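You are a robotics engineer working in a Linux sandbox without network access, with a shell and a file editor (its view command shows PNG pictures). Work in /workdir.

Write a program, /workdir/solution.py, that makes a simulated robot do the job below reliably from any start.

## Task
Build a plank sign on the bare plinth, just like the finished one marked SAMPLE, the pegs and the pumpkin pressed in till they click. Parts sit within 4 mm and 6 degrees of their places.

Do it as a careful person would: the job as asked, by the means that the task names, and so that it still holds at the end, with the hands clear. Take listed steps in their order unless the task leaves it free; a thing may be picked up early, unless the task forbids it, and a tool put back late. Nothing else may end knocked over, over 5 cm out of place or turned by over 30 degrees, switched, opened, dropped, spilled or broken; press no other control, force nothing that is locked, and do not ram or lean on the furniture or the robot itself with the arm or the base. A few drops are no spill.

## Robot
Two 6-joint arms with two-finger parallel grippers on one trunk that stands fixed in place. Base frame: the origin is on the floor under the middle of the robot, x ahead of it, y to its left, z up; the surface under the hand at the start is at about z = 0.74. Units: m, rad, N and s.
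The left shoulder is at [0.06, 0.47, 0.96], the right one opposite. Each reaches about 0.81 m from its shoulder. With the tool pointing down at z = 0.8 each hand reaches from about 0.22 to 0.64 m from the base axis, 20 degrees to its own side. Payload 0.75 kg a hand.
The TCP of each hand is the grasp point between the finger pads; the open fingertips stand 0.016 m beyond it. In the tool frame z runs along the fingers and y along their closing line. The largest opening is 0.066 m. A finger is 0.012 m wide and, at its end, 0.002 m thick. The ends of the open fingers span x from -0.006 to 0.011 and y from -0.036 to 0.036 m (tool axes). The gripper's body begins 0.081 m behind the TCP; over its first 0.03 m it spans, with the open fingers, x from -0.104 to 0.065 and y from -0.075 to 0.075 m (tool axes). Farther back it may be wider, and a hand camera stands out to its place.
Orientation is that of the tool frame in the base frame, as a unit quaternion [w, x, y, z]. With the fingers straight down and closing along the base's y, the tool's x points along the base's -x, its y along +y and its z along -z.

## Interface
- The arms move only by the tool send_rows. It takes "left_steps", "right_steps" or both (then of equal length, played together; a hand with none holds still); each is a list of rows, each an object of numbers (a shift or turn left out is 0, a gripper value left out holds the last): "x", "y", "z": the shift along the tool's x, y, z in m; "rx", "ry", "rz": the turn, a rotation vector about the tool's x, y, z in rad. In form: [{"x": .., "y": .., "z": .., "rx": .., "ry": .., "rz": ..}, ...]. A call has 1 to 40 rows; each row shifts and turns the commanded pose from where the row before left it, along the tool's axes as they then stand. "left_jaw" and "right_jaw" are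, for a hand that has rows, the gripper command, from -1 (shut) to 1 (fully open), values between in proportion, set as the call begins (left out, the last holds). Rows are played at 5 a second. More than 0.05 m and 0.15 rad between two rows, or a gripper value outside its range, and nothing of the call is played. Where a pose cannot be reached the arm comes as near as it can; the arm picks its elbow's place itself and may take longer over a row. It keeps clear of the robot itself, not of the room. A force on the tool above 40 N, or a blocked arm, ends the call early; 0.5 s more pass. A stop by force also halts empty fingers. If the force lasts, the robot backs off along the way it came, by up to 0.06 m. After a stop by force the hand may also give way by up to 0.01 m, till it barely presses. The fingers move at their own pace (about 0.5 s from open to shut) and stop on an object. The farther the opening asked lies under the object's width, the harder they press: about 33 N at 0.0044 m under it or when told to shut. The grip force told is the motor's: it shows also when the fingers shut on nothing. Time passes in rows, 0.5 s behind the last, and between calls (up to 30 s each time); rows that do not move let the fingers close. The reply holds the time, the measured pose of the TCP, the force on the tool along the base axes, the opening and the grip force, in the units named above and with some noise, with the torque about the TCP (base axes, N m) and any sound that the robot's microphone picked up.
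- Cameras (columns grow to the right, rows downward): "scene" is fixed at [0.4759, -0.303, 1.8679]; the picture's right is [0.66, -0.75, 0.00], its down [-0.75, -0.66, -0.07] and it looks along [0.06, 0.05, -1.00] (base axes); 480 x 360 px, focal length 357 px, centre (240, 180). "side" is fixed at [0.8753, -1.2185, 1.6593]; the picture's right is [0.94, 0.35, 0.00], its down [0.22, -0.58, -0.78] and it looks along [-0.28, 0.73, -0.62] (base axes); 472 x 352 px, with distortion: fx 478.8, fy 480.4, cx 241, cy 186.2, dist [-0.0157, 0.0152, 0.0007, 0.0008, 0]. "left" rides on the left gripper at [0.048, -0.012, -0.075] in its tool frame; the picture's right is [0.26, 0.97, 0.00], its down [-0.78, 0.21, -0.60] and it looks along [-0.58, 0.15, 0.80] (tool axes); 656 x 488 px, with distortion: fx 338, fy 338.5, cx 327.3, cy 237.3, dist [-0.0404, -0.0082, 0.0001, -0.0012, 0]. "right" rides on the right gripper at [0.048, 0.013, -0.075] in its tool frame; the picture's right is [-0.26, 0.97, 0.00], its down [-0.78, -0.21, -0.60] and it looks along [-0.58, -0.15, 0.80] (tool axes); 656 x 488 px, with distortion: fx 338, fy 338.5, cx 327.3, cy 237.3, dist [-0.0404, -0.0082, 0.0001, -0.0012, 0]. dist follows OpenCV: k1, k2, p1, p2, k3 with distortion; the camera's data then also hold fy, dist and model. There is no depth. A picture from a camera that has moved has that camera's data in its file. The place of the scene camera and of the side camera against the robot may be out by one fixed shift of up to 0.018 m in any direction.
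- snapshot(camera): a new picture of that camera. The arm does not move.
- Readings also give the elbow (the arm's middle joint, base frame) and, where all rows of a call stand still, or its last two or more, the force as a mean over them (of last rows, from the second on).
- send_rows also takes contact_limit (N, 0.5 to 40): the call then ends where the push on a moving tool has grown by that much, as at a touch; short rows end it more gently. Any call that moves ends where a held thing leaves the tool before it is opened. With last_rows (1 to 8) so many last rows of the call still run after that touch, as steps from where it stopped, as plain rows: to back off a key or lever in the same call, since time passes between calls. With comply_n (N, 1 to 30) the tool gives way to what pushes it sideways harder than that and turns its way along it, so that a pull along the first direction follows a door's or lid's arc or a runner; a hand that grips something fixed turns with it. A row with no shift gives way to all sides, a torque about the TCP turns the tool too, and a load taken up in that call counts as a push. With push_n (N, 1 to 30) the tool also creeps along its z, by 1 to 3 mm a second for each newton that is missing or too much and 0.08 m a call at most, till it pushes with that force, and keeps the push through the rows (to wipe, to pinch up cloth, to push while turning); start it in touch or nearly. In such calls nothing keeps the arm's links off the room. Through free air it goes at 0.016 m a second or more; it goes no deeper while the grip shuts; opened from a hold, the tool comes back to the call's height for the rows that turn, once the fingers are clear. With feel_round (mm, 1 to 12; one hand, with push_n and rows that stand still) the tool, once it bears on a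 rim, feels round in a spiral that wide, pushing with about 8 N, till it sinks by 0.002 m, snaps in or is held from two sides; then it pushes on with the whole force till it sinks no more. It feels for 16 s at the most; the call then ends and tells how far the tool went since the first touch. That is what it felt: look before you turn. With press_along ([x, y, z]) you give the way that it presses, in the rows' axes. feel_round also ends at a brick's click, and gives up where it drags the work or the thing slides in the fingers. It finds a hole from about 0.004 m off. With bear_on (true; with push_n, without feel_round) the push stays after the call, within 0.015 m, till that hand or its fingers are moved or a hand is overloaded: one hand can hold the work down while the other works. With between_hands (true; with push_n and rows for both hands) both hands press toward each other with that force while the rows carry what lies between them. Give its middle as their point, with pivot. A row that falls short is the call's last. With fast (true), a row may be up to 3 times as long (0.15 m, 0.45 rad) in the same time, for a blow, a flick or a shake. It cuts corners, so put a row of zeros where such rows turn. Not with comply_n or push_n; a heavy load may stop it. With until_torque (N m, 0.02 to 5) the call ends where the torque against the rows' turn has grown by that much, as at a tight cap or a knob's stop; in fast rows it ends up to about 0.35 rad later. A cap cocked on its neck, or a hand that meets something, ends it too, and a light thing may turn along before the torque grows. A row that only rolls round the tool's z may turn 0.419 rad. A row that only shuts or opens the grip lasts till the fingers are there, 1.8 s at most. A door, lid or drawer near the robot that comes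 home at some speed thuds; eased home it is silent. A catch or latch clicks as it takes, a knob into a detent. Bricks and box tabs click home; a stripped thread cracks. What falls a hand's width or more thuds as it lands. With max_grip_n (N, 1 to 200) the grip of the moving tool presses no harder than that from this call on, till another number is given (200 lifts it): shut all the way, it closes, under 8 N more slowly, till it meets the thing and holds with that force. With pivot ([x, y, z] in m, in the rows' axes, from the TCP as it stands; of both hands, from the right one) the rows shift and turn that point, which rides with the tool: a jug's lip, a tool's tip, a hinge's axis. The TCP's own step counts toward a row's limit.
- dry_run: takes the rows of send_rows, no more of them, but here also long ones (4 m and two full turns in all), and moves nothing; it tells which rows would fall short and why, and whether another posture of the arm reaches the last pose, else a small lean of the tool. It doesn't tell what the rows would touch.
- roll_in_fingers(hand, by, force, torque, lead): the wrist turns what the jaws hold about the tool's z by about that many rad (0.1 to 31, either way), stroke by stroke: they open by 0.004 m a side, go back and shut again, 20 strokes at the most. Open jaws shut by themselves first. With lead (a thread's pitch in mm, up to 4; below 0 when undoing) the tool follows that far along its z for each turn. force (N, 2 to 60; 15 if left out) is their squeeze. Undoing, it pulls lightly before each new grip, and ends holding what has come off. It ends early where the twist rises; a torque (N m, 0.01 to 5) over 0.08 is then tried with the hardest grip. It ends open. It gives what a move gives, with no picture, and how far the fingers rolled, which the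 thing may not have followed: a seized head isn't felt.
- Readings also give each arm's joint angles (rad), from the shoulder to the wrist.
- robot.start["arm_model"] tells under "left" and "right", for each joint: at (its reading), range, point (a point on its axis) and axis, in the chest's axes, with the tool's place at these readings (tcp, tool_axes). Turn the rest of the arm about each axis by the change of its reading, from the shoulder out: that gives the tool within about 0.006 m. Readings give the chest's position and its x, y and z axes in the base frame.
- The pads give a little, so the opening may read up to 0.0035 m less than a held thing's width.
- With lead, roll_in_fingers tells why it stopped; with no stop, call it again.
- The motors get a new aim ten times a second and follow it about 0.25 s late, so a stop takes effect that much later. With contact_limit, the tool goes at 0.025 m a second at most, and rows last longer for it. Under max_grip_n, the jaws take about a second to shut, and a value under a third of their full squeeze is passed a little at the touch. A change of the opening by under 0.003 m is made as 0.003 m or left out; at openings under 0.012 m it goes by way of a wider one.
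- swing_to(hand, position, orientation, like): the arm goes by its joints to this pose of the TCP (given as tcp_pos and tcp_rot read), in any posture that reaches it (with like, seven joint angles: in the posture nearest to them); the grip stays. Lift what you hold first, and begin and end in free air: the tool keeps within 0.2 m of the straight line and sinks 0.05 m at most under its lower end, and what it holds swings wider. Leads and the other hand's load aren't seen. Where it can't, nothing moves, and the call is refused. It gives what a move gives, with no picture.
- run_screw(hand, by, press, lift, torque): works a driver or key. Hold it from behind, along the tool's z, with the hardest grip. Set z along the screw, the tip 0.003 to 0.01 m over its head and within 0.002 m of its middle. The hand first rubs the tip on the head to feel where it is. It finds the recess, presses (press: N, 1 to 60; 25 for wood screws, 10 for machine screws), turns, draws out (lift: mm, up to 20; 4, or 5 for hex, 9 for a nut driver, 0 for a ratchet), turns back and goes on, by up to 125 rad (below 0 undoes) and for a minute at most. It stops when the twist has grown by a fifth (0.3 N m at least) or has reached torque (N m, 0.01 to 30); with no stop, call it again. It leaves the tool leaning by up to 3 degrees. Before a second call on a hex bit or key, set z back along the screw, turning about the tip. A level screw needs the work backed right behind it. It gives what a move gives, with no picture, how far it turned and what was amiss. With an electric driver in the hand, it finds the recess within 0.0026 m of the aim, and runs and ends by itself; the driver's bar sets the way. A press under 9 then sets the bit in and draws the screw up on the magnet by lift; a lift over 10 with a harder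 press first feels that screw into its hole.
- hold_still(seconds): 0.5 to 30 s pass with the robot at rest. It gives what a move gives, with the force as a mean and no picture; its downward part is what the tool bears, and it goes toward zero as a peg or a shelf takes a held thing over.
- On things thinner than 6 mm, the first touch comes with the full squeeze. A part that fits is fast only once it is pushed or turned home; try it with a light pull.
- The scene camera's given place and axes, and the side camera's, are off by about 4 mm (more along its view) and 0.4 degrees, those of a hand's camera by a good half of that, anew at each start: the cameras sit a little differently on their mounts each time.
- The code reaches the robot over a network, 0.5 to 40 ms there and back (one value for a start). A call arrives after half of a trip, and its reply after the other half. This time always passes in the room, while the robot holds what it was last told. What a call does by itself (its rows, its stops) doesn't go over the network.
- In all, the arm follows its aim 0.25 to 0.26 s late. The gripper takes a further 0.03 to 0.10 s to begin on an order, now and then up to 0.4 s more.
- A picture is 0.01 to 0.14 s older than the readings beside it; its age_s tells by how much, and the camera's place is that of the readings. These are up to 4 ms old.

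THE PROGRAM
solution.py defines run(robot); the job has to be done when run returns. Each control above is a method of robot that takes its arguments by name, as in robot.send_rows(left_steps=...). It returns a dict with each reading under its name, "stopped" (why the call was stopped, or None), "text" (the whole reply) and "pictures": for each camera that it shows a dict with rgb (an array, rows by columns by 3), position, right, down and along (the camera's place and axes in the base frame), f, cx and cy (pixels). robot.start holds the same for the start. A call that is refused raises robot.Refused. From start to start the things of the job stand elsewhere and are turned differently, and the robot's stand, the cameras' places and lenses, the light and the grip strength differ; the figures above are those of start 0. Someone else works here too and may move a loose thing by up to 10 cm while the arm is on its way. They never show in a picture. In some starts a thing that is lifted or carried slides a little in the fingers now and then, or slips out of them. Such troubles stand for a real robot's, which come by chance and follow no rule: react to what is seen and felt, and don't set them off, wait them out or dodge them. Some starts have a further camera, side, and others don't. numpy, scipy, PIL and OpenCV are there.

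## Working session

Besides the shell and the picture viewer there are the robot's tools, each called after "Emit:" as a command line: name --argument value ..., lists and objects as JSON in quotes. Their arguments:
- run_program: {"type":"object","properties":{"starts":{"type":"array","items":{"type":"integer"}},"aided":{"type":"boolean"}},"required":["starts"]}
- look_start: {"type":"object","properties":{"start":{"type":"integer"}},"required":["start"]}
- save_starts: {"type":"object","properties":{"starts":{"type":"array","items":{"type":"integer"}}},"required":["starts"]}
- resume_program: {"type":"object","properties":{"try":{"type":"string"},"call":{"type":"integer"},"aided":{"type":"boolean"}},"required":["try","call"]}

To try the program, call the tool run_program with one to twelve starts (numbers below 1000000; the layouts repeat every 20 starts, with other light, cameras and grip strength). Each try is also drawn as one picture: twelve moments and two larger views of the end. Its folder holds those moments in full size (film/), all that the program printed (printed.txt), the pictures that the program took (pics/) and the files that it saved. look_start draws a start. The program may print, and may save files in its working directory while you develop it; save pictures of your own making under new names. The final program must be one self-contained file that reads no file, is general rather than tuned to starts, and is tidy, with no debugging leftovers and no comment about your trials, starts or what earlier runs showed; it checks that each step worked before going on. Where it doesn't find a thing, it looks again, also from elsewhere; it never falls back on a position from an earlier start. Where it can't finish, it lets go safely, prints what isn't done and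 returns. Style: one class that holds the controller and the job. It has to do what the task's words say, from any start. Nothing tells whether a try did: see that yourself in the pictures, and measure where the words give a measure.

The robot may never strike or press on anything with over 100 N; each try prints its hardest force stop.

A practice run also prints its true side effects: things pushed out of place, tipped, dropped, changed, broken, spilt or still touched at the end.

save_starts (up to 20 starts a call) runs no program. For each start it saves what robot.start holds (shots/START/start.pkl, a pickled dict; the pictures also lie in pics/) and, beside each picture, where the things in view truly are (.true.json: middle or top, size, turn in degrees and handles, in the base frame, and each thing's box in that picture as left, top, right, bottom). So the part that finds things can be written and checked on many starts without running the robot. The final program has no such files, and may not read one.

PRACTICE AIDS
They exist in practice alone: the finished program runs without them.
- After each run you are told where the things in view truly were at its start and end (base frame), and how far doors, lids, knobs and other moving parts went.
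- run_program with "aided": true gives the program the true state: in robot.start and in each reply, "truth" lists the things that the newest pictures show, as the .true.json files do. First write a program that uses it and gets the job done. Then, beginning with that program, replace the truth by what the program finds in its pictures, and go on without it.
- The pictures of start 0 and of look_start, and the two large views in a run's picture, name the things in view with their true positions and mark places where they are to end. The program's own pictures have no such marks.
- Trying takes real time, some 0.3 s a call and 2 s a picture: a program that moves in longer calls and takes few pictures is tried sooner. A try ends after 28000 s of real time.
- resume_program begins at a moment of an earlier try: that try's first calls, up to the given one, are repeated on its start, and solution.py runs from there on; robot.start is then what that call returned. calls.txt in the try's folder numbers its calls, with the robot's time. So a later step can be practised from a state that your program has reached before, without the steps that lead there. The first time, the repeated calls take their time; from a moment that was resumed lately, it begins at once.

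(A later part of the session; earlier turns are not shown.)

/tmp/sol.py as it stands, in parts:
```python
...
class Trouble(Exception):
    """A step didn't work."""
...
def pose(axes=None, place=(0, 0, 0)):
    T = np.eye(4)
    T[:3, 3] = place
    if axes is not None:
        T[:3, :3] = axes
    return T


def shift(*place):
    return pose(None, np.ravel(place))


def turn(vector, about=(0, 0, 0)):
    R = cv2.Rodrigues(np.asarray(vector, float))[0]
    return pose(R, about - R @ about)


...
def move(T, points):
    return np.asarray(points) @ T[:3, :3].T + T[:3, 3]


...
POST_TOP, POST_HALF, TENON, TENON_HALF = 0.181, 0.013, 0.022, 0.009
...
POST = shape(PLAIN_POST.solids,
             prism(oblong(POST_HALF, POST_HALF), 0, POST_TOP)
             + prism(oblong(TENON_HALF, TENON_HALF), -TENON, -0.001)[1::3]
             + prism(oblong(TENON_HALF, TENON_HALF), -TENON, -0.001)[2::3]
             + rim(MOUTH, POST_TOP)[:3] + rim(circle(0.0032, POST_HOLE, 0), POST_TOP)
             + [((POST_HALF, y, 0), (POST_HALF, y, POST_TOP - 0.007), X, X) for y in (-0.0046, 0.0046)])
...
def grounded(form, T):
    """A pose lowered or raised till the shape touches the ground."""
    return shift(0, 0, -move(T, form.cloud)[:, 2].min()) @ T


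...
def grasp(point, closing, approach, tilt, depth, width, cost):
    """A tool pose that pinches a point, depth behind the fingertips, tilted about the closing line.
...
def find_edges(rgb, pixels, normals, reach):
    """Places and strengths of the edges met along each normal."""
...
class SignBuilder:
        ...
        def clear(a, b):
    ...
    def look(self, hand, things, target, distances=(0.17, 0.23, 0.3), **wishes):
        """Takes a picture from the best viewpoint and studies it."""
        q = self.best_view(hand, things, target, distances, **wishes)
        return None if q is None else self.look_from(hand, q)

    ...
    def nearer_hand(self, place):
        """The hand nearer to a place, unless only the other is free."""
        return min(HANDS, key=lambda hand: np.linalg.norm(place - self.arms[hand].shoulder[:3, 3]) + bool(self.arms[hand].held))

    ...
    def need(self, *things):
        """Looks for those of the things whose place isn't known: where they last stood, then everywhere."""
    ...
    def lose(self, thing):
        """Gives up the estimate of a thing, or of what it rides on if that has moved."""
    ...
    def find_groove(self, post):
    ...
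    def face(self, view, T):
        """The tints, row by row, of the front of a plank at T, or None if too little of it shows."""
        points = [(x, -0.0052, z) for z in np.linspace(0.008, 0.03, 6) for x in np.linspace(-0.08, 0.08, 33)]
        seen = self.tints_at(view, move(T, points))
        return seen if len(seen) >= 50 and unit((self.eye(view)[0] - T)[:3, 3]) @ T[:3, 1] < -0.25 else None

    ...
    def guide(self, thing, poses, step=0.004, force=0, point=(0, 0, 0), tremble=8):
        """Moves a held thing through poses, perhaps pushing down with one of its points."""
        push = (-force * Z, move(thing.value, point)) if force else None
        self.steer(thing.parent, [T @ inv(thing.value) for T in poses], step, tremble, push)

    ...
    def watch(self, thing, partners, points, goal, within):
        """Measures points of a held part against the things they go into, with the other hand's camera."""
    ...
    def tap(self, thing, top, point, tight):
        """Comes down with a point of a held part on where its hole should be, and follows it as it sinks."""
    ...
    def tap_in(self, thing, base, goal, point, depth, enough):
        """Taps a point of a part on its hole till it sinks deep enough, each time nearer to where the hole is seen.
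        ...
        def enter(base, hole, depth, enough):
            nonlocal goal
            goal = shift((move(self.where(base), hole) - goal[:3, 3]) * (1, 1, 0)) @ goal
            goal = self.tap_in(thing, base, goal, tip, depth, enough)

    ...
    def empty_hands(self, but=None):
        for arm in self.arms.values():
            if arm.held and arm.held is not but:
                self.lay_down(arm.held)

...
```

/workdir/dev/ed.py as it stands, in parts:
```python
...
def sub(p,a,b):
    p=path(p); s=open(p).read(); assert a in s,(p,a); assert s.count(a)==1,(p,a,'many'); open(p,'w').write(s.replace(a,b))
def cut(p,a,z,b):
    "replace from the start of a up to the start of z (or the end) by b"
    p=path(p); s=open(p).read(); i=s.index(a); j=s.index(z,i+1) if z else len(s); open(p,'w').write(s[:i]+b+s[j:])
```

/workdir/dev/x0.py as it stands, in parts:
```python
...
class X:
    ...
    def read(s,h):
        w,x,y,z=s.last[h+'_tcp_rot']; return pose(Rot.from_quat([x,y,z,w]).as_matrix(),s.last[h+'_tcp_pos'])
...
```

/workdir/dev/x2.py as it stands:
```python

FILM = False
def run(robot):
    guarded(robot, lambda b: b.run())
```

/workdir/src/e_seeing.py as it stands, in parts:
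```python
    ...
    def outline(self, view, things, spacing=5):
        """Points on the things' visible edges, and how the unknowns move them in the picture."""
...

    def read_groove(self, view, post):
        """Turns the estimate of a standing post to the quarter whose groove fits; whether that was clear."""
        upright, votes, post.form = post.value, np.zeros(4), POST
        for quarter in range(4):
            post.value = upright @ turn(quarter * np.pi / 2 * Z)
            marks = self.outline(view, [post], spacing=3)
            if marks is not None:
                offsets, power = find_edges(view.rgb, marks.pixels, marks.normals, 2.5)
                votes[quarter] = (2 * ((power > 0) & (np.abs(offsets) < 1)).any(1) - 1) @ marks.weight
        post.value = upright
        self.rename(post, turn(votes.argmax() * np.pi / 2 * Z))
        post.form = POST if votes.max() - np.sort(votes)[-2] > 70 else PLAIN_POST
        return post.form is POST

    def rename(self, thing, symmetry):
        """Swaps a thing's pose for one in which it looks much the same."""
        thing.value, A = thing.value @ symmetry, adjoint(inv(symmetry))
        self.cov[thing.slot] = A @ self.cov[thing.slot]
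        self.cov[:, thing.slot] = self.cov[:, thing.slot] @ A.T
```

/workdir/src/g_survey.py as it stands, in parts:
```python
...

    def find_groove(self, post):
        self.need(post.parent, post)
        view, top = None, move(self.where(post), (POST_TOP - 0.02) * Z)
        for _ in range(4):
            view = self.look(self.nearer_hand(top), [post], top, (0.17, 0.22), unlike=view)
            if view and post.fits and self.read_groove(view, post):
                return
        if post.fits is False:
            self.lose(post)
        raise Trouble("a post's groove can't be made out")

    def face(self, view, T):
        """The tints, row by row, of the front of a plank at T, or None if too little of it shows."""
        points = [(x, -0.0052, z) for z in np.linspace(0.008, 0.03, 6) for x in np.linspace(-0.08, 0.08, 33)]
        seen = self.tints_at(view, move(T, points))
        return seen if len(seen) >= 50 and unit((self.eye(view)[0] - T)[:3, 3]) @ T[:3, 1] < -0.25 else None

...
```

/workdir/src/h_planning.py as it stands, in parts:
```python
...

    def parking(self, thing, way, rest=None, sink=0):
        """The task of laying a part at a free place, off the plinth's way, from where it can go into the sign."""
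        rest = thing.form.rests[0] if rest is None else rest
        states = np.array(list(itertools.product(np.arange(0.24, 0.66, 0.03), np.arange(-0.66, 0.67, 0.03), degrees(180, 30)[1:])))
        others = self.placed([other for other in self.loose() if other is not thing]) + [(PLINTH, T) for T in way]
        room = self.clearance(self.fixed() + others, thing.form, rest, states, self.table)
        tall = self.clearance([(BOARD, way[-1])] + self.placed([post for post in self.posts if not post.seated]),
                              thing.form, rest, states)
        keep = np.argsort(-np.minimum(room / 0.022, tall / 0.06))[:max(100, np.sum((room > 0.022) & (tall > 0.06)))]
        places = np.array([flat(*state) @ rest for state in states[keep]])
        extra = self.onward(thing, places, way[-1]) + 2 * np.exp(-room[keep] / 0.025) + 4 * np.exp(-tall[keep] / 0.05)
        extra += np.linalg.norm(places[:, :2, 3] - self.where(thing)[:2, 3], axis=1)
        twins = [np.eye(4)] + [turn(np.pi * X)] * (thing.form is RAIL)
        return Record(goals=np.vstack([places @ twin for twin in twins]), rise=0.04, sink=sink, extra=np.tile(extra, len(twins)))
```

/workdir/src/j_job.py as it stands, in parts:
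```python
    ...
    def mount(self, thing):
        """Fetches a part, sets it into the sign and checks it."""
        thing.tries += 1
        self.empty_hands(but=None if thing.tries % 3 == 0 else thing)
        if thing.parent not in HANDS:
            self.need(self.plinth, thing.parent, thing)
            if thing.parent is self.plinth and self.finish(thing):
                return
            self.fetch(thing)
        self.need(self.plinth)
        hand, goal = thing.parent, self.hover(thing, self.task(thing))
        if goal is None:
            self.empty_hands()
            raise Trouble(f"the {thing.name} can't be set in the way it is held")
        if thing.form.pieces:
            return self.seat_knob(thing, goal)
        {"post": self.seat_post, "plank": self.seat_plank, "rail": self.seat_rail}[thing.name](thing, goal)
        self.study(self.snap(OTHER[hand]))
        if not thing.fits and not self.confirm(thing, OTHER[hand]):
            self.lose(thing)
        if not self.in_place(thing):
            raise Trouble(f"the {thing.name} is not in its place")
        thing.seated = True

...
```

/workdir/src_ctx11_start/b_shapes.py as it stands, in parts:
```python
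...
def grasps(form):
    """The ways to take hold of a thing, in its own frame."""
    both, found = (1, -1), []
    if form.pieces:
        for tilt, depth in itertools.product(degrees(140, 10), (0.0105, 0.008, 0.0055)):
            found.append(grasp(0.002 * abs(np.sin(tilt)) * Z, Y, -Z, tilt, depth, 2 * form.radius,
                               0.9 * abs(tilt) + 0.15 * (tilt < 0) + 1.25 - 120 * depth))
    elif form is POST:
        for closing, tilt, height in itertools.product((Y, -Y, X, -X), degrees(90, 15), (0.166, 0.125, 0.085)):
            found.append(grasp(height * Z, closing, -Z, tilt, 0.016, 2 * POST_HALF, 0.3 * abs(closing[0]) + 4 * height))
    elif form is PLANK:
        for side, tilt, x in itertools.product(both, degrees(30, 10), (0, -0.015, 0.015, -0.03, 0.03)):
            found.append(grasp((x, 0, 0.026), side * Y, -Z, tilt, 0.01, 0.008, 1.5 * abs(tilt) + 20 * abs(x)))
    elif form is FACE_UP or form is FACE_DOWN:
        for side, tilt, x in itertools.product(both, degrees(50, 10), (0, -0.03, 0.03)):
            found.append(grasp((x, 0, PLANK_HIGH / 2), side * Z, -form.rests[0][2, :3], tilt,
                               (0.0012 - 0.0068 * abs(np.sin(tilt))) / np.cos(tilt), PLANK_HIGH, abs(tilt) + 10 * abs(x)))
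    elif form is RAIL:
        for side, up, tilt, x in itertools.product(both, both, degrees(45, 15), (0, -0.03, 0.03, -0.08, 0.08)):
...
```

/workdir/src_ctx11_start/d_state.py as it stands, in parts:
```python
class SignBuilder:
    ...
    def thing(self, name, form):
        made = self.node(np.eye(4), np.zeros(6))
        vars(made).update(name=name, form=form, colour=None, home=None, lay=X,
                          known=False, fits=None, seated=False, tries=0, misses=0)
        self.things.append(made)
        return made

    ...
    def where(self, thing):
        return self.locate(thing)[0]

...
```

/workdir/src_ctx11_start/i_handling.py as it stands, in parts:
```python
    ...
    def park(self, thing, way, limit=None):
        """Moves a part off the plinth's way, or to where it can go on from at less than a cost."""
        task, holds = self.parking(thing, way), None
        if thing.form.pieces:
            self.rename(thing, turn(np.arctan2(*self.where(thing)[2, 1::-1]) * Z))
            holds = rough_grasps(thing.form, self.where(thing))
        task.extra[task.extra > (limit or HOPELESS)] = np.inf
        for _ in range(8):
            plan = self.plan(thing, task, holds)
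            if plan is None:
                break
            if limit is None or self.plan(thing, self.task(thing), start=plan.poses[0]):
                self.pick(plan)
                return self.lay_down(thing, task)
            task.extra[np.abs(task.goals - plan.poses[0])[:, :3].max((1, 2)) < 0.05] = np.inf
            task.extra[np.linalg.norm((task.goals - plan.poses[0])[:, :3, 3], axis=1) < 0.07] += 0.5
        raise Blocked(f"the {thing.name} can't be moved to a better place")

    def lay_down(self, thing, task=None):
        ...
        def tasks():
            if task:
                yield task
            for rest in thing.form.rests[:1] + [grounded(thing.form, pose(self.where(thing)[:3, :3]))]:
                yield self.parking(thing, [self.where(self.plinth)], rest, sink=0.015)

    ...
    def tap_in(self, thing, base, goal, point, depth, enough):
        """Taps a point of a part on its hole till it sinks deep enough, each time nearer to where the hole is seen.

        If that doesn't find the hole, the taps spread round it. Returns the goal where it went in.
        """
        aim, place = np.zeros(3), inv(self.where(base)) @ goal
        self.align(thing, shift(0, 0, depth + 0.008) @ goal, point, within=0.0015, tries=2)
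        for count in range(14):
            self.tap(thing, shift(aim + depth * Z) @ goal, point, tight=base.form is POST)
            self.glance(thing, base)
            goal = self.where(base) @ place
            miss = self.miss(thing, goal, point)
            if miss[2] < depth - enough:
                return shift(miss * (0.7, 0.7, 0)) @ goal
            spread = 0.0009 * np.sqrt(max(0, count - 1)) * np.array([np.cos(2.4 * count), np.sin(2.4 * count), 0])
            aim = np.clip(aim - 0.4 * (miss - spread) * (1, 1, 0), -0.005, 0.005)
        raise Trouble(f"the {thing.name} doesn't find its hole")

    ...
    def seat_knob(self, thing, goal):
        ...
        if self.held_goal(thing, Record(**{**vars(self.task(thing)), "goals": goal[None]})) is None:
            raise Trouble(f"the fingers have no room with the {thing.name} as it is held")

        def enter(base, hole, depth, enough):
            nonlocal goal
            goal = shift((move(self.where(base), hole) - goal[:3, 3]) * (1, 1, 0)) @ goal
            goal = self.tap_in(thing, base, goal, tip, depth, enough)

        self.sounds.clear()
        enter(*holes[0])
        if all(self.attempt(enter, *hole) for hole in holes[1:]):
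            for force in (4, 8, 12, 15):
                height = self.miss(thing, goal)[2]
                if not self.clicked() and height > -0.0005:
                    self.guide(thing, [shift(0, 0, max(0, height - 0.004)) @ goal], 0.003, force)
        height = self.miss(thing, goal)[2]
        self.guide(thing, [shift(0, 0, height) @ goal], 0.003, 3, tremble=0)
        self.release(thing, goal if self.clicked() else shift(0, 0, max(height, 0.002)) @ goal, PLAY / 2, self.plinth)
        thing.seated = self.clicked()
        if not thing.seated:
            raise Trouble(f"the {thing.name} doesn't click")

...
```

```bash
cd /workdir; cat src/f_moving.py; sed -n 1,60p src/d_state.py
```

```text
    # ------------------------------------------------------------ moving

    def solve(self, hand, T):
        """The joint readings that bring the tool truly to T (one pose or many)."""
        arm = self.arms[hand]
        return angles(inv(arm.base.value) @ np.asarray(T) @ inv(arm.slack.value)) - arm.offsets.value

    def take_in(self, reply):
        self.reading = {**self.reading, **reply}
        self.sounds += re.findall("[a-z]+", str(reply.get("heard", "")))
        for hand, arm in self.arms.items():
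            self.note(hand, self.read_tool(hand))
            arm.width = max(self.reading[hand + "_width"], 0.0)

    def send(self, hand, aims, jaw=None):
        """Plays joint aims as rows."""
        arm = self.arms[hand]
        extra = {} if jaw is None else {hand + "_jaw": float(np.clip(2 * jaw / OPENING - 1, -1, 1))}
        aims = spaced([arm.sent, *np.clip(aims, *AIM_RANGE)], 1.2)
        for first in range(0, len(aims), 40):
            poses = [links(aim)[6] for aim in [arm.sent] + aims[first:first + 40]]
            rows = [dict(zip(("x", "y", "z", "rx", "ry", "rz"), untwist(inv(A) @ B).tolist()))
                    for A, B in zip(poses, poses[1:])]
            reply = self.robot.send_rows(**{hand + "_steps": rows}, **extra)
            self.take_in(reply)
            arm.sent = aims[first:first + 40][-1]
            if reply["stopped"]:
                arm.sent, arm.anchored = arm.q + friction(arm.q)[0], False
                raise Trouble(f"the {hand} arm was stopped: {reply['stopped']}")
            if arm.held and not self.grips(hand, arm.hold):
                raise Trouble(f"the {arm.held.name} has slipped")
            if "out of reach" in reply["text"]:
                self.anchor(hand)

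    def follow(self, hand, path, pace=1.0, tremble=0, push=None):
        """Moves through joint postures, each joint's aim leading it by its friction.

        In a fine move the aims of the large joints tremble, which frees them of friction;
        that fades out over so many last rows. A push is a force and its point in the tool.
        """
        arm, aims = self.arms[hand], []
        postures = spaced([arm.q] + list(path), pace)
        if push:
            postures += postures[-1:] * (3 - len(postures))
            for row, q in enumerate(postures):
                frames = self.frames(hand, q)
                torques = np.r_[push[0], np.cross(move(frames[6], push[1]), push[0])] @ screws(frames)
                postures[row] = q + torques / STIFFNESS * min(1, (row + 1) / 3)
        postures = [arm.q] * 2 + postures + postures[-1:] * max(tremble, 2)
        for row, (earlier, q) in enumerate(zip(postures, postures[2:]), 1):
            (sag, band), left = friction(q), len(postures) - 2 - row
            lead = np.clip((q - earlier) / (0.016 if tremble else 0.002), -1, 1)
            if tremble:
                lead[:3] += (1 - np.abs(lead[:3])) * np.sin(left * np.pi / 2) * (1.05 + 0.65 * min(1, left / tremble))
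            aims.append(q + sag + arm.bias + lead * band)
        self.send(hand, aims)

    def line(self, hand, start, poses, step):
        """The postures that move the tool along straight lines through true poses."""
        points = []
        for A, B in zip([start] + poses, poses):
            count = int((np.abs(untwist(inv(A) @ B)) / ([step] * 3 + [6 * step] * 3)).max()) + 1
            points += [between(A, B, (k + 1) / count) for k in range(count)]
        return self.solve(hand, points)

    def steer(self, hand, poses, step=0.012, tremble=4, push=None):
        path = self.line(hand, self.tool(hand), poses, step)
        if (path < LOWEST - 0.12).any() or (path > HIGHEST + 0.12).any():
            raise Trouble(f"a line is out of the {hand} arm's reach")
        self.follow(hand, path, tremble=tremble, push=push)

    def settle(self, hand, T, point=(0, 0, 0), within=0.0012, lever=0.04, tries=4, weights=(1, 1, 0.4)):
        """Moves to a pose and learns the joints' sag, till a point that rides with the tool is in place."""
        arm = self.arms[hand]
        for _ in range(tries):
            self.steer(hand, [T], 0.008, tremble=8)
            arm.bias = np.clip(arm.bias + arm.gain * (self.solve(hand, T) - arm.q), -0.025, 0.025)
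            arm.gain, now = max(0.35, arm.gain / 2), self.tool(hand)
            error = np.r_[(move(T, point) - move(now, point)) * weights, untwist(T @ inv(now))[3:] * lever]
            if np.linalg.norm(error) < within:
                break
        return np.linalg.norm(error)

    def jaws(self, hand, width):
        self.send(hand, [self.arms[hand].sent] * 2, jaw=width)

    def anchor(self, hand):
        """Tells the robot the pose it is to hold, so that later rows start from a known one."""
        arm = self.arms[hand]
        T, m = arm.shoulder @ links(arm.sent)[6], arm.sense
        x, y, z, w = Rotation.from_matrix(T[:3, :3]).as_quat().tolist()
        like = np.insert(arm.sent * (m, 1, 1, m, 1, m), 2, 0).tolist()
        self.take_in(self.robot.swing_to(hand=hand, position=T[:3, 3].tolist(), orientation=[w, x, y, z], like=like))
        arm.anchored = True

    # ------------------------------------------------------------ keeping clear

    def obstacles(self, but=(), arm=None):
        """The planes of the room, the things that no hand holds, and an arm with its load."""
        placed = self.placed([thing for thing in self.present(but) if thing.parent not in HANDS or thing.parent == arm])
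        return planes_of([(ROOM, np.eye(4))] + placed + (self.limbs(arm) if arm else []))

    def room(self, hand, q, planes, width=None, load=None, finger_planes=None):
        """The least spare distance of an arm at q, and of its load (shape, pose in the tool)."""
        limbs = self.limbs(hand, q, width)
        near = planes if finger_planes is None else finger_planes
        gaps = [gap(*limb, near) - 0.002 for limb in limbs[:2]]
        gaps += [gap(*limbs[2], planes) - 0.007, gap(*limbs[3], planes) - 0.012]
        return min(gaps + ([gap(load[0], limbs[2][1] @ load[1], near)] if load else []))

    def route(self, hand, goal, planes):
        """Postures that lead an arm to a goal well clear of all else, or None."""
        arm = self.arms[hand]
        load = arm.held and (arm.held.form, arm.held.value)
        ends = [(self.tool(hand, q)[:3, 3], self.room(hand, q, planes, load=load)) for q in (arm.q, goal)]

        def clear(a, b):
            postures = spaced([a, b], 0.4)
            for q in (postures[k] for k in self.rng.permutation(len(postures))):
                at = self.tool(hand, q)[:3, 3]
                need = min([0.02] + [spare + 0.1 * np.linalg.norm(at - end) - 0.005 for end, spare in ends])
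                if self.room(hand, q, planes, load=load) < need:
                    return False
            return True

        def exits(q):
            """Clear ways out of a posture, each a list that begins with it."""
            T = self.tool(hand, q)
            steps = [[]] + [[U] for U in self.solve(hand, [shift(0, 0, 0.07) @ T, T @ shift(0, 0, -0.06)])]
            steps = [way + [(way or [q])[0] - (0, by, 0, 0, 0, 0)] * (by > 0) for way in steps for by in (0, 0.2, 0.45)]
            return [[q] + way for way in steps
                    if np.isfinite(strain(np.array([q] + way)[1:])).all() and all(map(clear, [q] + way, way))]

        def length(path):
            return np.abs(np.diff(path, axis=0)).max(1).sum()

        if clear(arm.q, goal):
            return [goal]
        trees = exits(arm.q), exits(goal)
        pairs = itertools.product(*trees)
        for attempt in range(300):
            for out, back in sorted(pairs, key=lambda pair: length(pair[0] + pair[1][::-1]))[:100 if attempt == 0 else 5]:
                if clear(out[-1], back[-1]):
                    return out[1:] + back[::-1]
            side, pairs = attempt % 2, []
            way = trees[side][self.rng.integers(len(trees[side]))]
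            q = way[-1] + (self.resting(hand) - way[-1]) * self.rng.uniform(0, 0.5) + self.rng.normal(0, 0.2, 6)
            if np.isfinite(strain(q)) and clear(way[-1], q):
                trees[side].append(way + [q])
                pairs = [(way + [q], other)[::1 - 2 * side] for other in trees[1 - side]]
        return None

    def travel(self, hand, goal):
        """Goes through free air to a posture; the other arm makes way if it has to."""
        other, arm = OTHER[hand], self.arms[hand]
        if np.abs(goal - arm.q).max() < 0.005:
            return
        self.make_way(hand, [goal])
        path = self.route(hand, goal, self.obstacles(arm=other))
        if path is None and self.arms[other].held is None and not self.at_rest(other):
            self.rest(other)
            path = self.route(hand, goal, self.obstacles(arm=other))
        if path is None:
            raise Trouble(f"no clear way for the {hand} arm")
        arm.bias, arm.gain, arm.free_at = np.zeros(6), 0.9, 0
        self.follow(hand, path, pace=0.8 if arm.held else 1.0)

    def make_way(self, hand, postures):
        """Sends the other arm to rest if it is near any of these postures."""
        other, held = OTHER[hand], self.arms[hand].held
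        planes = planes_of(self.limbs(other))
        near = min(self.room(hand, q, planes, load=held and (held.form, held.value)) for q in postures) < 0.02
        if near and self.arms[other].held is None and not self.at_rest(other):
            self.rest(other)

    def resting(self, hand):
        side = np.sign(self.arms[hand].shoulder[1, 3])
        return angles(pointing((0.2, 0.12 * side, 0.15), 0.55 * side))

    def at_rest(self, hand):
        return np.abs(self.arms[hand].q - self.resting(hand)).max() < 0.1

    def rest(self, hand, first=True):
        if not self.at_rest(hand):
            path = self.route(hand, self.resting(hand), self.obstacles(arm=OTHER[hand]))
            if path is None and first:
                self.rest(OTHER[hand], first=False)
                path = self.route(hand, self.resting(hand), self.obstacles(arm=OTHER[hand]))
            if path is None:
                raise Trouble(f"no clear way to rest for the {hand} arm")
            self.follow(hand, path)
        if not self.arms[hand].anchored:
            self.anchor(hand)

    # ------------------------------------------------------------ choosing views

    def viewpoints(self, hand, target, distances):
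        """Postures from which a hand's camera sees a point between its open fingers."""
        arm = self.arms[hand]
        bearing = np.arctan2(*(target - arm.shoulder[:3, 3])[1::-1])
        ray = arm.camera[:3, :3] @ unit([0, -0.25, 1])
        poses = []
        for heading, tilt, roll in itertools.product(np.arange(-3, 4) * 0.5, (-0.3, 0, 0.3, 0.6, 0.9), (0, -1.2, 1.2, 2.4, -2.4)):
            T = pointing(target, bearing + heading, tilt, roll)
            poses += [T @ shift(-arm.camera[:3, 3] - distance * ray) for distance in distances]
        postures = self.solve(hand, poses)
        return postures[strain(postures) < 1]

    def drift(self, what, other, point=(0, 0, 0)):
        """How the unknowns move a point of a hand or thing against another thing."""
        T, J = self.locate(what)
        return (adjoint(shift(-move(T, point))) @ (J - self.locate(other)[1]))[:3]

    def scatter(self, drift):
        """How unsure such a point is."""
        return np.sqrt(np.linalg.eigvalsh(drift @ self.cov @ drift.T)[-1])

    def best_view(self, hand, things, target, distances, avoid=(), unlike=None, facing=None, drift=None):
        """The posture whose picture would tell most about these things, or about one drift; or None.

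        It keeps off the postures that the other arm is about to take and off the
        line of sight of an earlier view, and may have to face a given side.
        """
        arm, other = self.arms[hand], OTHER[hand]
        planes = self.obstacles(arm=other if self.arms[other].held else None)
        planes = np.vstack([planes] + [grown(planes_of(self.limbs(other, q, OPENING)), 0.012) for q in avoid])
        postures, options = self.viewpoints(hand, target, distances), []
        margin = 0.018 + min(0.04, 2 * self.scatter(self.drift(hand, self.plinth)))
        for q in [arm.q] + list(postures[self.rng.permutation(len(postures))]):
            view = Record(camera=hand, lens=self.lenses[hand], q=q, width=OPENING)
            sight = unit(target - self.eye(view)[0][:3, 3])
            if unlike is not None and sight @ unit(target - self.eye(unlike)[0][:3, 3]) > 0.85:
                continue
            if facing is not None and sight @ facing > -0.45 or self.room(hand, q, planes, OPENING) < margin:
                continue
            marks = self.outline(view, things, spacing=10)
            if marks is not None:
                gain = np.eye(len(self.cov)) + weighed(marks, marks.weight) @ marks.across @ self.cov
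                worth = np.linalg.slogdet(gain)[1] + 2 * np.log(len(marks.pixels))
                if drift is not None:
                    worth = worth / 4 - 4 * np.log(np.trace(drift @ self.cov @ np.linalg.solve(gain, drift.T)))
                options.append((worth - 0.7 * np.abs(q - arm.q).max() - 0.5 * (q is not arm.q), q))
            if len(options) >= (50 if drift is None else 110):
                break
        return max(options, key=lambda option: option[0], default=(0, None))[1]

    def look(self, hand, things, target, distances=(0.17, 0.23, 0.3), **wishes):
        """Takes a picture from the best viewpoint and studies it."""
        q = self.best_view(hand, things, target, distances, **wishes)
        return None if q is None else self.look_from(hand, q)

    def look_from(self, hand, q, gape=OPENING):
        """Goes to a posture and studies its picture, with the fingers wide open if there is room for that."""
        arm, roomy = self.arms[hand], self.room(hand, q, self.obstacles(), OPENING) > 0.006
        if not arm.held and not roomy and arm.width > gape + 0.004:
            self.jaws(hand, gape)
        self.travel(hand, q)
        if not arm.held and roomy and arm.width < OPENING - 0.004:
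            self.jaws(hand, OPENING)
        return self.study(self.snap(hand))

class SignBuilder:
    """The controller and the job."""

    def __init__(self, robot):
        self.robot, self.reading = robot, robot.start
        self.rng = np.random.default_rng(0)
        self.nodes, self.things, self.cov = [], [], np.zeros((0, 0))
        self.lenses, self.grounds = dict(robot.start["pictures"]), {}
        self.scene = self.node(camera_pose(self.lenses["scene"]), [0.011] * 3 + [0.007] * 3)
        self.arms, self.sounds, self.table, self.trouble, self.rack_drawn = {}, [], None, None, False
        for hand in HANDS:
            joints = robot.start["arm_model"][hand]
            shoulder = np.add(joints["point"][1], np.round(robot.start["chest position"], 2))
            camera = inv(self.read_tool(hand)) @ camera_pose(self.lenses[hand])
            arm = self.arms[hand] = Record(
                shoulder=shift(shoulder), camera=camera, held=None, hold=None, width=OPENING,
                sense=np.sign(joints["axis"][0][2]), bias=np.zeros(6), gain=1, anchored=False, free_at=0,
                base=self.node(shift(shoulder), [0.005] * 6),
                offsets=self.node(np.zeros(6), [0.03, 0.02, 0.02, 0.05, 0.05, 0.05]),
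                slack=self.node(np.eye(4), SLACK), mount=self.node(camera, [0.0025] * 3 + [0.004] * 3))
            arm.q = arm.sent = angles(inv(arm.shoulder) @ self.read_tool(hand))
        self.sample, self.plinth = self.thing("sample", SAMPLE), self.thing("plinth", PLINTH)
        self.post_rack, self.plank_rack = self.thing("post rack", POST_RACK), self.thing("plank rack", PLANK_RACK)
        self.rail, self.pumpkin = self.thing("rail", RAIL), self.thing("pumpkin", PUMPKIN)
        self.pegs = [self.thing("peg", PEG) for _ in range(2)]
        self.posts = [self.thing("post", PLAIN_POST) for _ in POST_SLOTS]
        self.planks = [self.thing("plank", PLANK) for _ in PLANK_SLOTS]
        for post, slot in zip(self.posts, POST_SLOTS):
            self.put(post, slot, (0.0005, 0.0005, 0.0001, 0.003, 0.003, 0.03), self.post_rack)
        for plank, slot in zip(self.planks, PLANK_SLOTS):
            self.put(plank, slot, (0.002, 0.0005, 0.0002, 0.01, 0.001, 0.004), self.plank_rack)

    # ------------------------------------------------------------ the estimate

    def node(self, value, spread):
        """Six more unknowns: a pose, or an arm's joint offsets."""
        size = len(self.cov)
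        made = Record(value=value, slot=slice(size, size + 6), parent=None)
        self.cov = np.pad(self.cov, (0, 6))
        self.cov[made.slot, made.slot] = np.diag(np.square(spread))
        self.nodes.append(made)
        return made

    def thing(self, name, form):
        made = self.node(np.eye(4), np.zeros(6))
        vars(made).update(name=name, form=form, colour=None, home=None, lay=X,
                          known=False, fits=None, seated=False, tries=0, misses=0)
        self.things.append(made)
        return made

    def put(self, thing, T, spread, parent=None, frame=None):
        """Takes a thing to be at T from now on, riding with a parent thing or hand."""
        thing.parent, thing.known = parent, True
        thing.value = inv(self.locate(parent)[0]) @ T
        if parent not in HANDS + (None,):
            thing.home = parent, thing.value
        self.cov[thing.slot] = self.cov[:, thing.slot] = 0
        self.doubt(thing, spread, shift(T[:3, 3]) if frame is None else frame)
```

```bash
cd /workdir; cp -r src src_ctx12_start; cat > dev/e_.py <<'EOF'
from ed import *
sub('i','''        If that doesn't find the hole, the taps spread round it. Returns the goal where it went in.
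''','''        If that doesn't find the hole, the taps spread round it, with a look from other sides now and then.
        Returns the goal where it went in.
''')
sub('i','''        for count in range(14):
            self.tap(thing, shift(aim + depth * Z) @ goal, point, tight=base.form is POST)
''','''        for count in range(14):
            if count % 5 == 4:
                self.guide(thing, [shift(aim + (depth + 0.005) * Z) @ goal], 0.002, tremble=0)
                self.watch(thing, [base], [point], goal, 0)
                goal = self.where(base) @ place
            self.tap(thing, shift(aim + depth * Z) @ goal, point, tight=base.form is POST)
''')
cut('i','''        def enter(base, hole, depth, enough):''','''            for force in (4, 8, 12, 15):''','''        self.sounds.clear()
        for base, hole, depth, enough in holes:
            goal = shift((move(self.where(base), hole) - goal[:3, 3]) * (1, 1, 0)) @ goal
            try:
                goal = self.tap_in(thing, base, goal, tip, depth, enough)
            except Trouble:
                if base.form is not POST:
                    raise
                break
        else:
''')
sub('b','''            found.append(grasp(height * Z, closing, -Z, tilt, 0.016, 2 * POST_HALF, 0.3 * abs(closing[0]) + 4 * height))
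''','''            for depth, cost in ((0.016, 0), (0.006, 1.5))[:1 + (abs(tilt) > 0.7)]:
                found.append(grasp(height * Z, closing, -Z, tilt, depth, 2 * POST_HALF, cost + 0.3 * abs(closing[0]) + 4 * height))
''')
sub('i','''        task, holds = self.parking(thing, way), None
''','''        task, holds = self.parking(thing, way, self.attitude(thing) if thing.name == "post" else None), None
''')
sub('i','''[grounded(thing.form, pose(self.where(thing)[:3, :3]))]:''','''[self.attitude(thing)]:''')
sub('h','''    def parking(self, thing, way, rest=None, sink=0):''','''    def attitude(self, thing):
        """How a part would rest on the table if it kept its present tilt."""
        return grounded(thing.form, pose(self.where(thing)[:3, :3]))

    def parking(self, thing, way, rest=None, sink=0):''')
sub('j','''        self.empty_hands(but=None if thing.tries % 3 == 0 else thing)
''','''        self.empty_hands(but=thing if thing.tries % (6 if thing.name == "post" else 3) else None)
''')
cut('e','''    def read_groove(self, view, post):''','''    def rename(''','''    def groove_votes(self, view, post):
        """For each quarter turn of a post, how well its groove would fit a picture."""
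        found, votes, form, post.form = post.value, np.zeros(4), post.form, POST
        for quarter in range(4):
            post.value = found @ turn(quarter * np.pi / 2 * Z)
            marks = self.outline(view, [post], spacing=3)
            if marks is not None:
                offsets, power = find_edges(view.rgb, marks.pixels, marks.normals, 2.5)
                votes[quarter] = (2 * ((power > 0) & (np.abs(offsets) < 1)).any(1) - 1) @ marks.weight
        post.value, post.form = found, form
        return votes

''')
cut('g','''    def find_groove(self, post):''','''    def face(''','''    def find_groove(self, post):
        """Turns the estimate of a post to the quarter whose groove fits."""
        self.need(post.parent, post)
        view, votes, top = None, np.zeros(4), move(self.where(post), (POST_TOP - 0.02) * Z)
        for _ in range(5):
            view = self.look(self.nearer_hand(top), [post], top, (0.17, 0.22), unlike=view)
            if view and post.fits:
                votes += self.groove_votes(view, post)
            if votes.max() - np.sort(votes)[-2] > 70:
                post.form = POST
                return self.rename(post, turn(votes.argmax() * np.pi / 2 * Z))
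        if post.fits is False:
            self.lose(post)
        raise Trouble("a post's groove can't be made out")

''')
EOF
cd dev && python e_.py && cd .. && grep -n "read_groove" -r dev/*.py src | head; sed -n 60,150p src/d_state.py; cat dev/x8.py; ls runs | tail -30
```

```text
dev/e_.py:42:cut('e','''    def read_groove(self, view, post):''','''    def rename(''','''    def groove_votes(self, view, post):
dev/sol.py:1129:    def read_groove(self, view, post):
dev/sol.py:1559:            if view and post.fits and self.read_groove(view, post):
dev/sol_old.py:1048:    def read_groove(self, view, post):
dev/sol_old.py:1454:            if view and post.fits and self.read_groove(view, post):
dev/t3.py:15:            print(e['n'],c[0],'%.1fs'%(time.time()-t0),'d %.1fmm %.1fdeg'%(np.linalg.norm(d[:3])*1e3,np.degrees(np.linalg.norm(d[3:]))),' '.join('%s:%d/%.2f%s'%(t.name[:2]+t.name[-1],a,x,{True:'',False:'!',None:'?'}[t.fits]) for t,a,x in zip(G,n,sh) if a and (x<.9 or not t.fits)),[b.read_groove(v,p).round().astype(int).tolist() for p in b.posts if p.fits])

    def doubt(self, thing, spread, frame):
        """Adds uncertainty to a thing's pose, along and about the axes of a frame."""
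        root = adjoint(inv(self.where(thing)) @ frame) * spread
        self.cov[thing.slot, thing.slot] += root @ root.T

    def frames(self, hand, q=None):
        """Where the links and the tool truly are when the joints read q."""
        arm = self.arms[hand]
        frames = arm.base.value @ links((arm.q if q is None else q) + arm.offsets.value)
        frames[6] = frames[6] @ arm.slack.value
        return frames

    def tool(self, hand, q=None):
        return self.frames(hand, q)[6]

    def locate(self, what, q=None):
        """The pose of a thing or hand, and how the unknowns move it."""
        if what is None:
            return np.eye(4), np.zeros((6, len(self.cov)))
        if isinstance(what, str):
            arm, frames, J = self.arms[what], self.frames(what, q), np.zeros((6, len(self.cov)))
            J[:, arm.base.slot], J[:, arm.offsets.slot] = adjoint(arm.base.value), screws(frames)
            J[:, arm.slack.slot] = adjoint(frames[6])
            return frames[6], J
        return self.chain(*self.locate(what.parent), what)

    @staticmethod
    def chain(T, J, node):
        T = T @ node.value
        J[:, node.slot] = adjoint(T)
        return T, J

    def where(self, thing):
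        return self.locate(thing)[0]

    def eye(self, view):
        if view.camera == "scene":
            return self.locate(self.scene)
        return self.chain(*self.locate(view.camera, view.q), self.arms[view.camera].mount)

    def memory(self):
        return [(node.value, node.parent) for node in self.nodes], self.cov.copy()

    def recall(self, memory, change=None):
        """Goes back to a remembered estimate, plus a change of its unknowns."""
        self.cov = memory[1].copy()
        for node, (value, parent) in zip(self.nodes, memory[0]):
            if change is not None:
                step = change[node.slot]
                value = value + step if value.ndim == 1 else value @ twist(step)
            node.value, node.parent = value, parent

    def read_tool(self, hand):
        w, x, y, z = self.reading[hand + "_tcp_rot"]
        return pose(Rotation.from_quat([x, y, z, w]).as_matrix(), self.reading[hand + "_tcp_pos"])

    def note(self, hand, T):
        """Takes in a tool reading; what was learned of the arm's slack fades as it moves."""
        arm = self.arms[hand]
        q = angles(inv(arm.shoulder) @ T)
        keep, slot = np.exp(-np.linalg.norm(q - arm.q) / 0.5), arm.slack.slot
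        arm.q, arm.slack.value = q, twist(untwist(arm.slack.value) * keep)
        self.cov[slot] *= keep
        self.cov[:, slot] *= keep
        self.cov[slot, slot] += np.diag(np.square(SLACK)) * (1 - keep ** 2)

    def limbs(self, hand, q=None, width=None):
        """An arm's bodies, fingers first, as (shape, pose)."""
        frames = self.frames(hand, q)
        finger = shift(0, (self.arms[hand].width if width is None else width) / 2, 0)
        return [(FINGER, frames[6] @ finger), (FINGER, frames[6] @ MIRROR @ finger), (PALM, frames[6]),
                (LOWER_LINK, frames[3]), (UPPER_LINK, frames[1])]

    def present(self, but=()):
        return [thing for thing in self.things
                if thing.known and getattr(thing.parent, "known", True) and not among(thing, but)]

    def placed(self, things):
        return [(thing.form, self.where(thing)) for thing in things]

    def blinds(self, view):
        """The planes of all that can hide something from a view."""
        limbs = [limb for hand in HANDS
                 for limb in (self.limbs(hand, view.q, view.width) if hand == view.camera else self.limbs(hand))]
        things = [grown(planes_of([(form, T)]), -0.3 * form.radius if form.pieces else -0.0003)
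                  for form, T in self.placed(self.present())]
        return np.vstack(things + [grown(planes_of(limbs), 0.0015), ROOM.planes[1:]])


FILM = False
class Dropper(Debug):
    def slip(self, hand):
        L('** DROP', self.arms[hand].held.name, self.robot.n, np.round(self.middle(self.arms[hand].held), 3)); TROUBLES.append('**%d %s' % (self.robot.n, self.arms[hand].held.name))
        self.robot.send_rows(**{hand + '_steps': [{}] * 3, hand + '_jaw': float(min(1, 2 * (self.arms[hand].width + .012) / OPENING - 1))})
        self.robot.send_rows(**{hand + '_steps': [{}] * 3, hand + '_jaw': -1})
        self.armed = None

    def pick(self, plan):
        super().pick(plan)
        n = plan.thing.name; self.picks[n] = self.picks.get(n, 0) + 1
        self.armed = self.drops.get((n, self.picks[n]))
        if self.armed == 'lift': self.slip(plan.hand); self.send(plan.hand, [self.arms[plan.hand].sent])

    def follow(self, hand, path, pace=1.0, tremble=0, push=None):
        if self.armed == 'way' and self.arms[hand].held and not tremble:
            P = spaced([self.arms[hand].q] + list(path), pace); k = max(1, int(len(P) * self.luck.uniform(.2, .8)))
            super().follow(hand, P[:k], pace); self.slip(hand); path = P[k:k + 1] or P[-1:]
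        super().follow(hand, path, pace, tremble, push)

def run(robot):
    global Debug
    luck = np.random.default_rng(int(robot.start['pictures']['scene']['rgb'].sum()))
    options = [('post', 1), ('post', 2), ('plank', 1), ('plank', 3), ('plank', 4), ('rail', 1), ('peg', 1), ('pumpkin', 1)]
    Dropper.luck, Dropper.picks, Dropper.armed = luck, {}, None
    Dropper.drops = {options[k]: luck.choice(['lift', 'way']) for k in luck.choice(8, 2, replace=False, p=[.15, .15, .12, .12, .12, .16, .1, .08])}
    print({k: str(v) for k, v in Dropper.drops.items()})
    Debug = Dropper
    guarded(robot, lambda b: b.run())
047_start128
048_start128
049_start136
050_start136
051_start136
052_start140
052_start142
052_start143
052_start144
052_start145
052_start147
052_start148
052_start149
052_start151
052_start152
052_start155
052_start156
053_start151
054_start160
054_start161
054_start162
054_start163
054_start164
054_start166
054_start169
054_start170
054_start173
054_start174
054_start177
054_start178
```

```bash
cd /workdir; sed -n '/def seat_knob/,/def clicked/p' src/i_handling.py; cat dev/mockall.sh; sed -n 1,200p dev/dbg.py
```

```text
    def seat_knob(self, thing, goal):
        """Leads a peg's or the pumpkin's tip into each hole on its way, and presses it home.

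        Once it stands in the first hole it is let go there in any case: wedged in a post, a peg would draw that out.
        """
        shaft, tip = thing.form.depth, thing.form.tip * Z
        holes = [(self.plinth, (*PUMPKIN_AT, PLINTH_TOP), shaft, 0.007)]
        if thing.form is PEG:
            post = min(self.posts, key=lambda post: np.linalg.norm(self.middle(post) - goal[:3, 3]))
            end = np.sign(move(inv(self.where(self.rail)), goal[:3, 3])[0])
            holes = [(self.rail, (end * PEG_X, 0, 0), shaft, 0.007),
                     (post, (POST_HOLE, 0, POST_TOP), shaft - 2 * RAIL_HALF, 0.002)]
        self.watch(thing, [hole[0] for hole in holes], [tip] * len(holes), goal, 0.0007)
        if self.held_goal(thing, Record(**{**vars(self.task(thing)), "goals": goal[None]})) is None:
            raise Trouble(f"the fingers have no room with the {thing.name} as it is held")

        self.sounds.clear()
        for base, hole, depth, enough in holes:
            goal = shift((move(self.where(base), hole) - goal[:3, 3]) * (1, 1, 0)) @ goal
            try:
                goal = self.tap_in(thing, base, goal, tip, depth, enough)
            except Trouble:
                if base.form is not POST:
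                    raise
                break
        else:
            for force in (4, 8, 12, 15):
                height = self.miss(thing, goal)[2]
                if not self.clicked() and height > -0.0005:
                    self.guide(thing, [shift(0, 0, max(0, height - 0.004)) @ goal], 0.003, force)
        height = self.miss(thing, goal)[2]
        self.guide(thing, [shift(0, 0, height) @ goal], 0.003, 3, tremble=0)
        self.release(thing, goal if self.clicked() else shift(0, 0, max(height, 0.002)) @ goal, PLAY / 2, self.plinth)
        thing.seated = self.clicked()
        if not thing.seated:
            raise Trouble(f"the {thing.name} doesn't click")

    def clicked(self):
#!/bin/bash
cd /workdir; export OMP_NUM_THREADS=1 OPENBLAS_NUM_THREADS=1; python dev/t.py
python dev/mock.py $1 0 1 2 3 4 5 6 7 8 9 > dev/o1.txt 2>&1 & sleep 1
python dev/mock.py $1 10 11 12 13 14 15 16 17 18 19 > dev/o2.txt 2>&1; wait; cat dev/o1.txt dev/o2.txt


# ================================================================ development only
import time as _time, pickle as _pickle, io as _io, traceback as _tb, os as _os
np.set_printoptions(precision=3, suppress=True, linewidth=200)
_FORMS = {k: v for k, v in list(globals().items()) if isinstance(v, Record) and hasattr(v, 'cloud')}
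_LOG = []


def L(*a):
    _LOG.append(' '.join(('%.3f' % x) if isinstance(x, (float, np.floating)) else str(x) for x in a))


class _P(_pickle.Pickler):
    def persistent_id(self, o):
        if isinstance(o, Record):
            return next((k for k, v in _FORMS.items() if v is o), None)


class _U(_pickle.Unpickler):
    def persistent_load(self, k):
        return _FORMS[k]


class Spy:
    def __init__(s, robot):
        s.r, s.start, s.Refused, s.n, s.truth, s.t = robot, robot.start, robot.Refused, 0, {}, 0

    def __getattr__(s, name):
        def call(**k):
            s.n += 1
            r = getattr(s.r, name)(**k)
            s.t = r.get('time_s', s.t)
            if r.get('truth'): s.truth = r['truth']
            if r.get('stopped'): L('   STOP', s.n, r['stopped'])
            if r.get('heard'): L('   HEARD', s.n, r['heard'])
            return r
        return call


def mm(v): return np.round(np.asarray(v) * 1e3, 1)
def err(A, B):
    d = untwist(inv(A) @ B); return '%s mm %s deg' % (mm(d[:3]), np.round(np.degrees(d[3:]), 1))


class Debug(SignBuilder):
    def __init__(self, robot, state=None):
        if state is None:
            super().__init__(Spy(robot))
        else:
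            self.robot = Spy(robot); d = _U(open(state, 'rb')).load(); self.robot.n = d.pop('_n'); vars(self).update(d)
            self.take_in(robot.start)
            for a in self.arms.values():
                for k, v in dict(bias=np.zeros(6), give=np.zeros(6), gain=.9).items(): vars(a).setdefault(k, v)

    def save(self, name):
        d = {k: v for k, v in vars(self).items() if k not in ('robot', 'last')}; d['trouble'] = None; d['_n'] = self.robot.n
        d['reading'] = {k: v for k, v in d['reading'].items() if k != 'pictures'}
        with open('ck_%03d_%s.pkl' % (self.robot.n, name), 'wb') as f: _P(f).dump(d)

    def draw(self, view, things=None):
        im = np.uint8(view.rgb)[..., ::-1].copy(); m = self.outline(view, things or self.present(), spacing=6)
        if m is not None:
            o, p = find_edges(view.rgb, m.pixels, m.normals, 3); ok = ((p > 0) & (abs(o) < (.9 + 1.2 * m.slop)[:, None])).any(1)
            for u, k in zip(m.pixels, ok): cv2.circle(im, tuple((u + .5).astype(int)), 1, (0, 255, 0) if k else (0, 0, 255), -1)
        cv2.imwrite('v%03d_%s.jpg' % (self.robot.n, view.camera), im)

    def study(self, view):
        C = self.eye(view)[0]
        if view.camera != 'scene' and KEEP: self.save('pre'); _pickle.dump((view.camera, view.lens), open('pic_%03d.pkl' % self.robot.n, 'wb'))
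        super().study(view)
        d = untwist(inv(C) @ self.eye(view)[0])
        L('  see', self.robot.n, view.camera, 'd %.1fmm %.1fdeg' % (np.linalg.norm(d[:3]) * 1e3, np.degrees(np.linalg.norm(d[3:]))),
          'ok:', sum(t.fits is True for t in self.present()), 'bad:', [t.name for t in self.present() if t.fits is False])
        self.draw(view)
        return view


    def attempt(self, step, *things):
        r = super().attempt(step, *things)
        if not r and self.trouble is not getattr(self, 'last', 0):
            self.last = self.trouble; TROUBLES.append('%d:%s' % (self.robot.n, str(self.trouble)[:70]))
            L('!!', self.robot.n, self.trouble, '@', '>'.join(f.name for f in _tb.extract_tb(self.trouble.__traceback__) if f.name not in ('f', 'attempt')))
        return r

    def state(self, hand):
        a = self.arms[hand]
        return 'F', np.round(self.reading[hand + '_force']).astype(int), 'lead', np.round(mm(a.sent - a.q - friction(a.q)[0] - a.bias)).astype(int), 'w %.1f' % (a.width * 1e3)

    def guide(self, thing, poses, step=0.004, force=0, point=(0, 0, 0), **k):
        if SOFT and thing.form.pieces and force in (8, 12, 15): return
        r = super().guide(thing, poses, step, force, point, **k)
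        R = self.where(self.plinth)[:3, :3]
        L('  guide', self.robot.n, 'f', force, 'miss', mm(self.miss(thing, poses[-1], point) @ R),
          'rot', np.round(np.degrees(untwist(self.where(thing) @ inv(poses[-1]))[3:] @ R), 1), *self.state(thing.parent))
        if FILM and force < 5 and thing.name in ("plank", "rail"): self.draw(self.snap(OTHER[thing.parent]))
        return r

    def settle(self, hand, T, *a, **k):
        n = self.robot.n; r = super().settle(hand, T, *a, **k)
        L('  settle', self.robot.n, 'tries', self.robot.n - n, 'left %.1f' % (r * 1e3))
        return r

    def steer(self, hand, poses, step=0.012, tremble=4, push=None):
        super().steer(hand, poses, step, tremble, push)
        if push and not self.arms[hand].held:
            L('  push', self.robot.n, 'f', -push[0][2], 'miss', mm(move(self.tool(hand), push[1]) - move(poses[-1], push[1])), 'z %.1f' % (1e3 * move(self.tool(hand), push[1])[2]))
            if FILM: self.draw(self.snap(hand))

    def jaws(self, hand, width):
        super().jaws(hand, width)
        if width == 0: L('  shut', self.robot.n, 'w %.1f' % (self.arms[hand].width * 1e3), 'grip', self.reading[hand + '_gripper_force'])

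    def watch(self, thing, partners, points, goal, within):
        before = thing.value
        try: super().watch(thing, partners, points, goal, within)
        finally: L('  watch', self.robot.n, 'in hand', err(before, thing.value), 'scatter', [float(mm(self.scatter(self.drift(thing, p, x)[:2]))) for p, x in zip(partners, points)])

    def take_hold(self, plan):
        h = plan.hold
        L('  hold', plan.hand, 'cost %.1f' % getattr(plan, 'cost', 0), 'at', mm(move(h.T, h.pinch)), 'z', np.round(h.T[:3, 2], 2), 'y', np.round(h.T[:3, 1], 2), 'skew %.0f' % np.degrees(np.arcsin(abs((self.where(plan.thing) @ plan.way)[2, 1]))))
        super().take_hold(plan)
        if FILM: self.draw(self.snap(plan.hand))

    def mount(self, thing):
        L('> mount', thing.name, '@%d t=%.0f' % (self.robot.n, self.robot.t)); self.save('mount_' + thing.name)
        super().mount(thing)
        self.true_sign([thing])

    def true_sign(self, things=None):
        T = self.robot.truth; T = T.get('things', []) if isinstance(T, dict) else T
        P = [t for t in T if 'bare' in t['name']]
        for thing in things or []:
            L('  est', thing.name, thing.fits, err(self.nearest_goal(thing), self.where(thing)))
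        if P:
            P = flat(*P[0]['centre'][:2], np.radians(P[0]['yaw']))
            for t in T:
                c = move(inv(P), t['centre'])
                if abs(c[0]) < .14 and abs(c[1]) < .06 and 'bare' not in t['name'] and (things is None or min(np.linalg.norm(self.middle(x) - t['centre']) for x in things) < .025):
                    L('  true', t['name'], np.round(mm(c)), round(np.degrees(wrap(np.radians(t['yaw']) - yaw_of(P)))), t['tilt'])

    def nearest_goal(self, thing):
        W = self.where(thing)
        return min(self.task(thing).goals, key=lambda G: np.linalg.norm((G - W) * (.05, .05, .05, 1)))


KEEP = FILM = SOFT = False
TROUBLES = []


def traced(name, show=None):
    def f(self, *a, **k):
        t0, n0 = _time.process_time(), self.robot.n
        names = [getattr(x, 'name', x) for x in a if isinstance(x, str) or hasattr(x, 'name')]
        L('>', name, *names, '@%d t=%.0f' % (n0, self.robot.t))
        if name in CHECKPOINTS: self.save(name)
        try:
            r = getattr(SignBuilder, name)(self, *a, **k)
        except Exception as e:
            L('!', name, repr(e)); raise
        if show: L('<', name, show(self, r, *a), 'cpu %.1f' % (_time.process_time() - t0))
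        return r
    if hasattr(SignBuilder, name): setattr(Debug, name, f)


CHECKPOINTS = ('drag', 'draw_near')
for _n in ('survey', 'search', 'sort_planks', 'find_groove', 'draw_near', 'draw_rack', 'drag', 'park', 'pick', 'recover', 'release', 'thumb'):
    traced(_n)
traced('find', lambda s, r, v, t, *a: (r, s.where(t)[:3, 3], round(np.degrees(yaw_of(s.where(t))))))
traced('orient'); traced('at_home', lambda s, r, t: r)
traced('fit_part', lambda s, r, v, t, *a: (r, s.where(t)[:3, 3], s.where(t)[:3, 2]))


def guarded(robot, body, state=None):
    t0 = _time.time(); b = Debug(robot, state)
    try:
        body(b)
    except Exception:
        L(' > '.join(f.name for f in _tb.extract_tb(__import__('sys').exc_info()[2])[2:]), _tb.format_exc().split('\n')[-4:]); print(_tb.format_exc().split('\n')[-2][:200])
    b.save('end'); print(TROUBLES[:12])
    print('calls', b.robot.n, 'sim %.0f real %.0f cpu %.0f' % (b.robot.t, _time.time() - t0, _time.process_time()))
    open('log.txt', 'w').write('\n'.join(_LOG) + '\n')
```

```bash
cd /workdir; python - <<'EOF'
import re
s=open('src/i_handling.py').read()
s=s.replace('''as it is held")

        self.sounds.clear()''','''as it is held")
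        self.sounds.clear()''')
open('src/i_handling.py','w').write(s)
EOF
bash dev/build.sh dev/x2.py
```

```text
2611 solution.py
```

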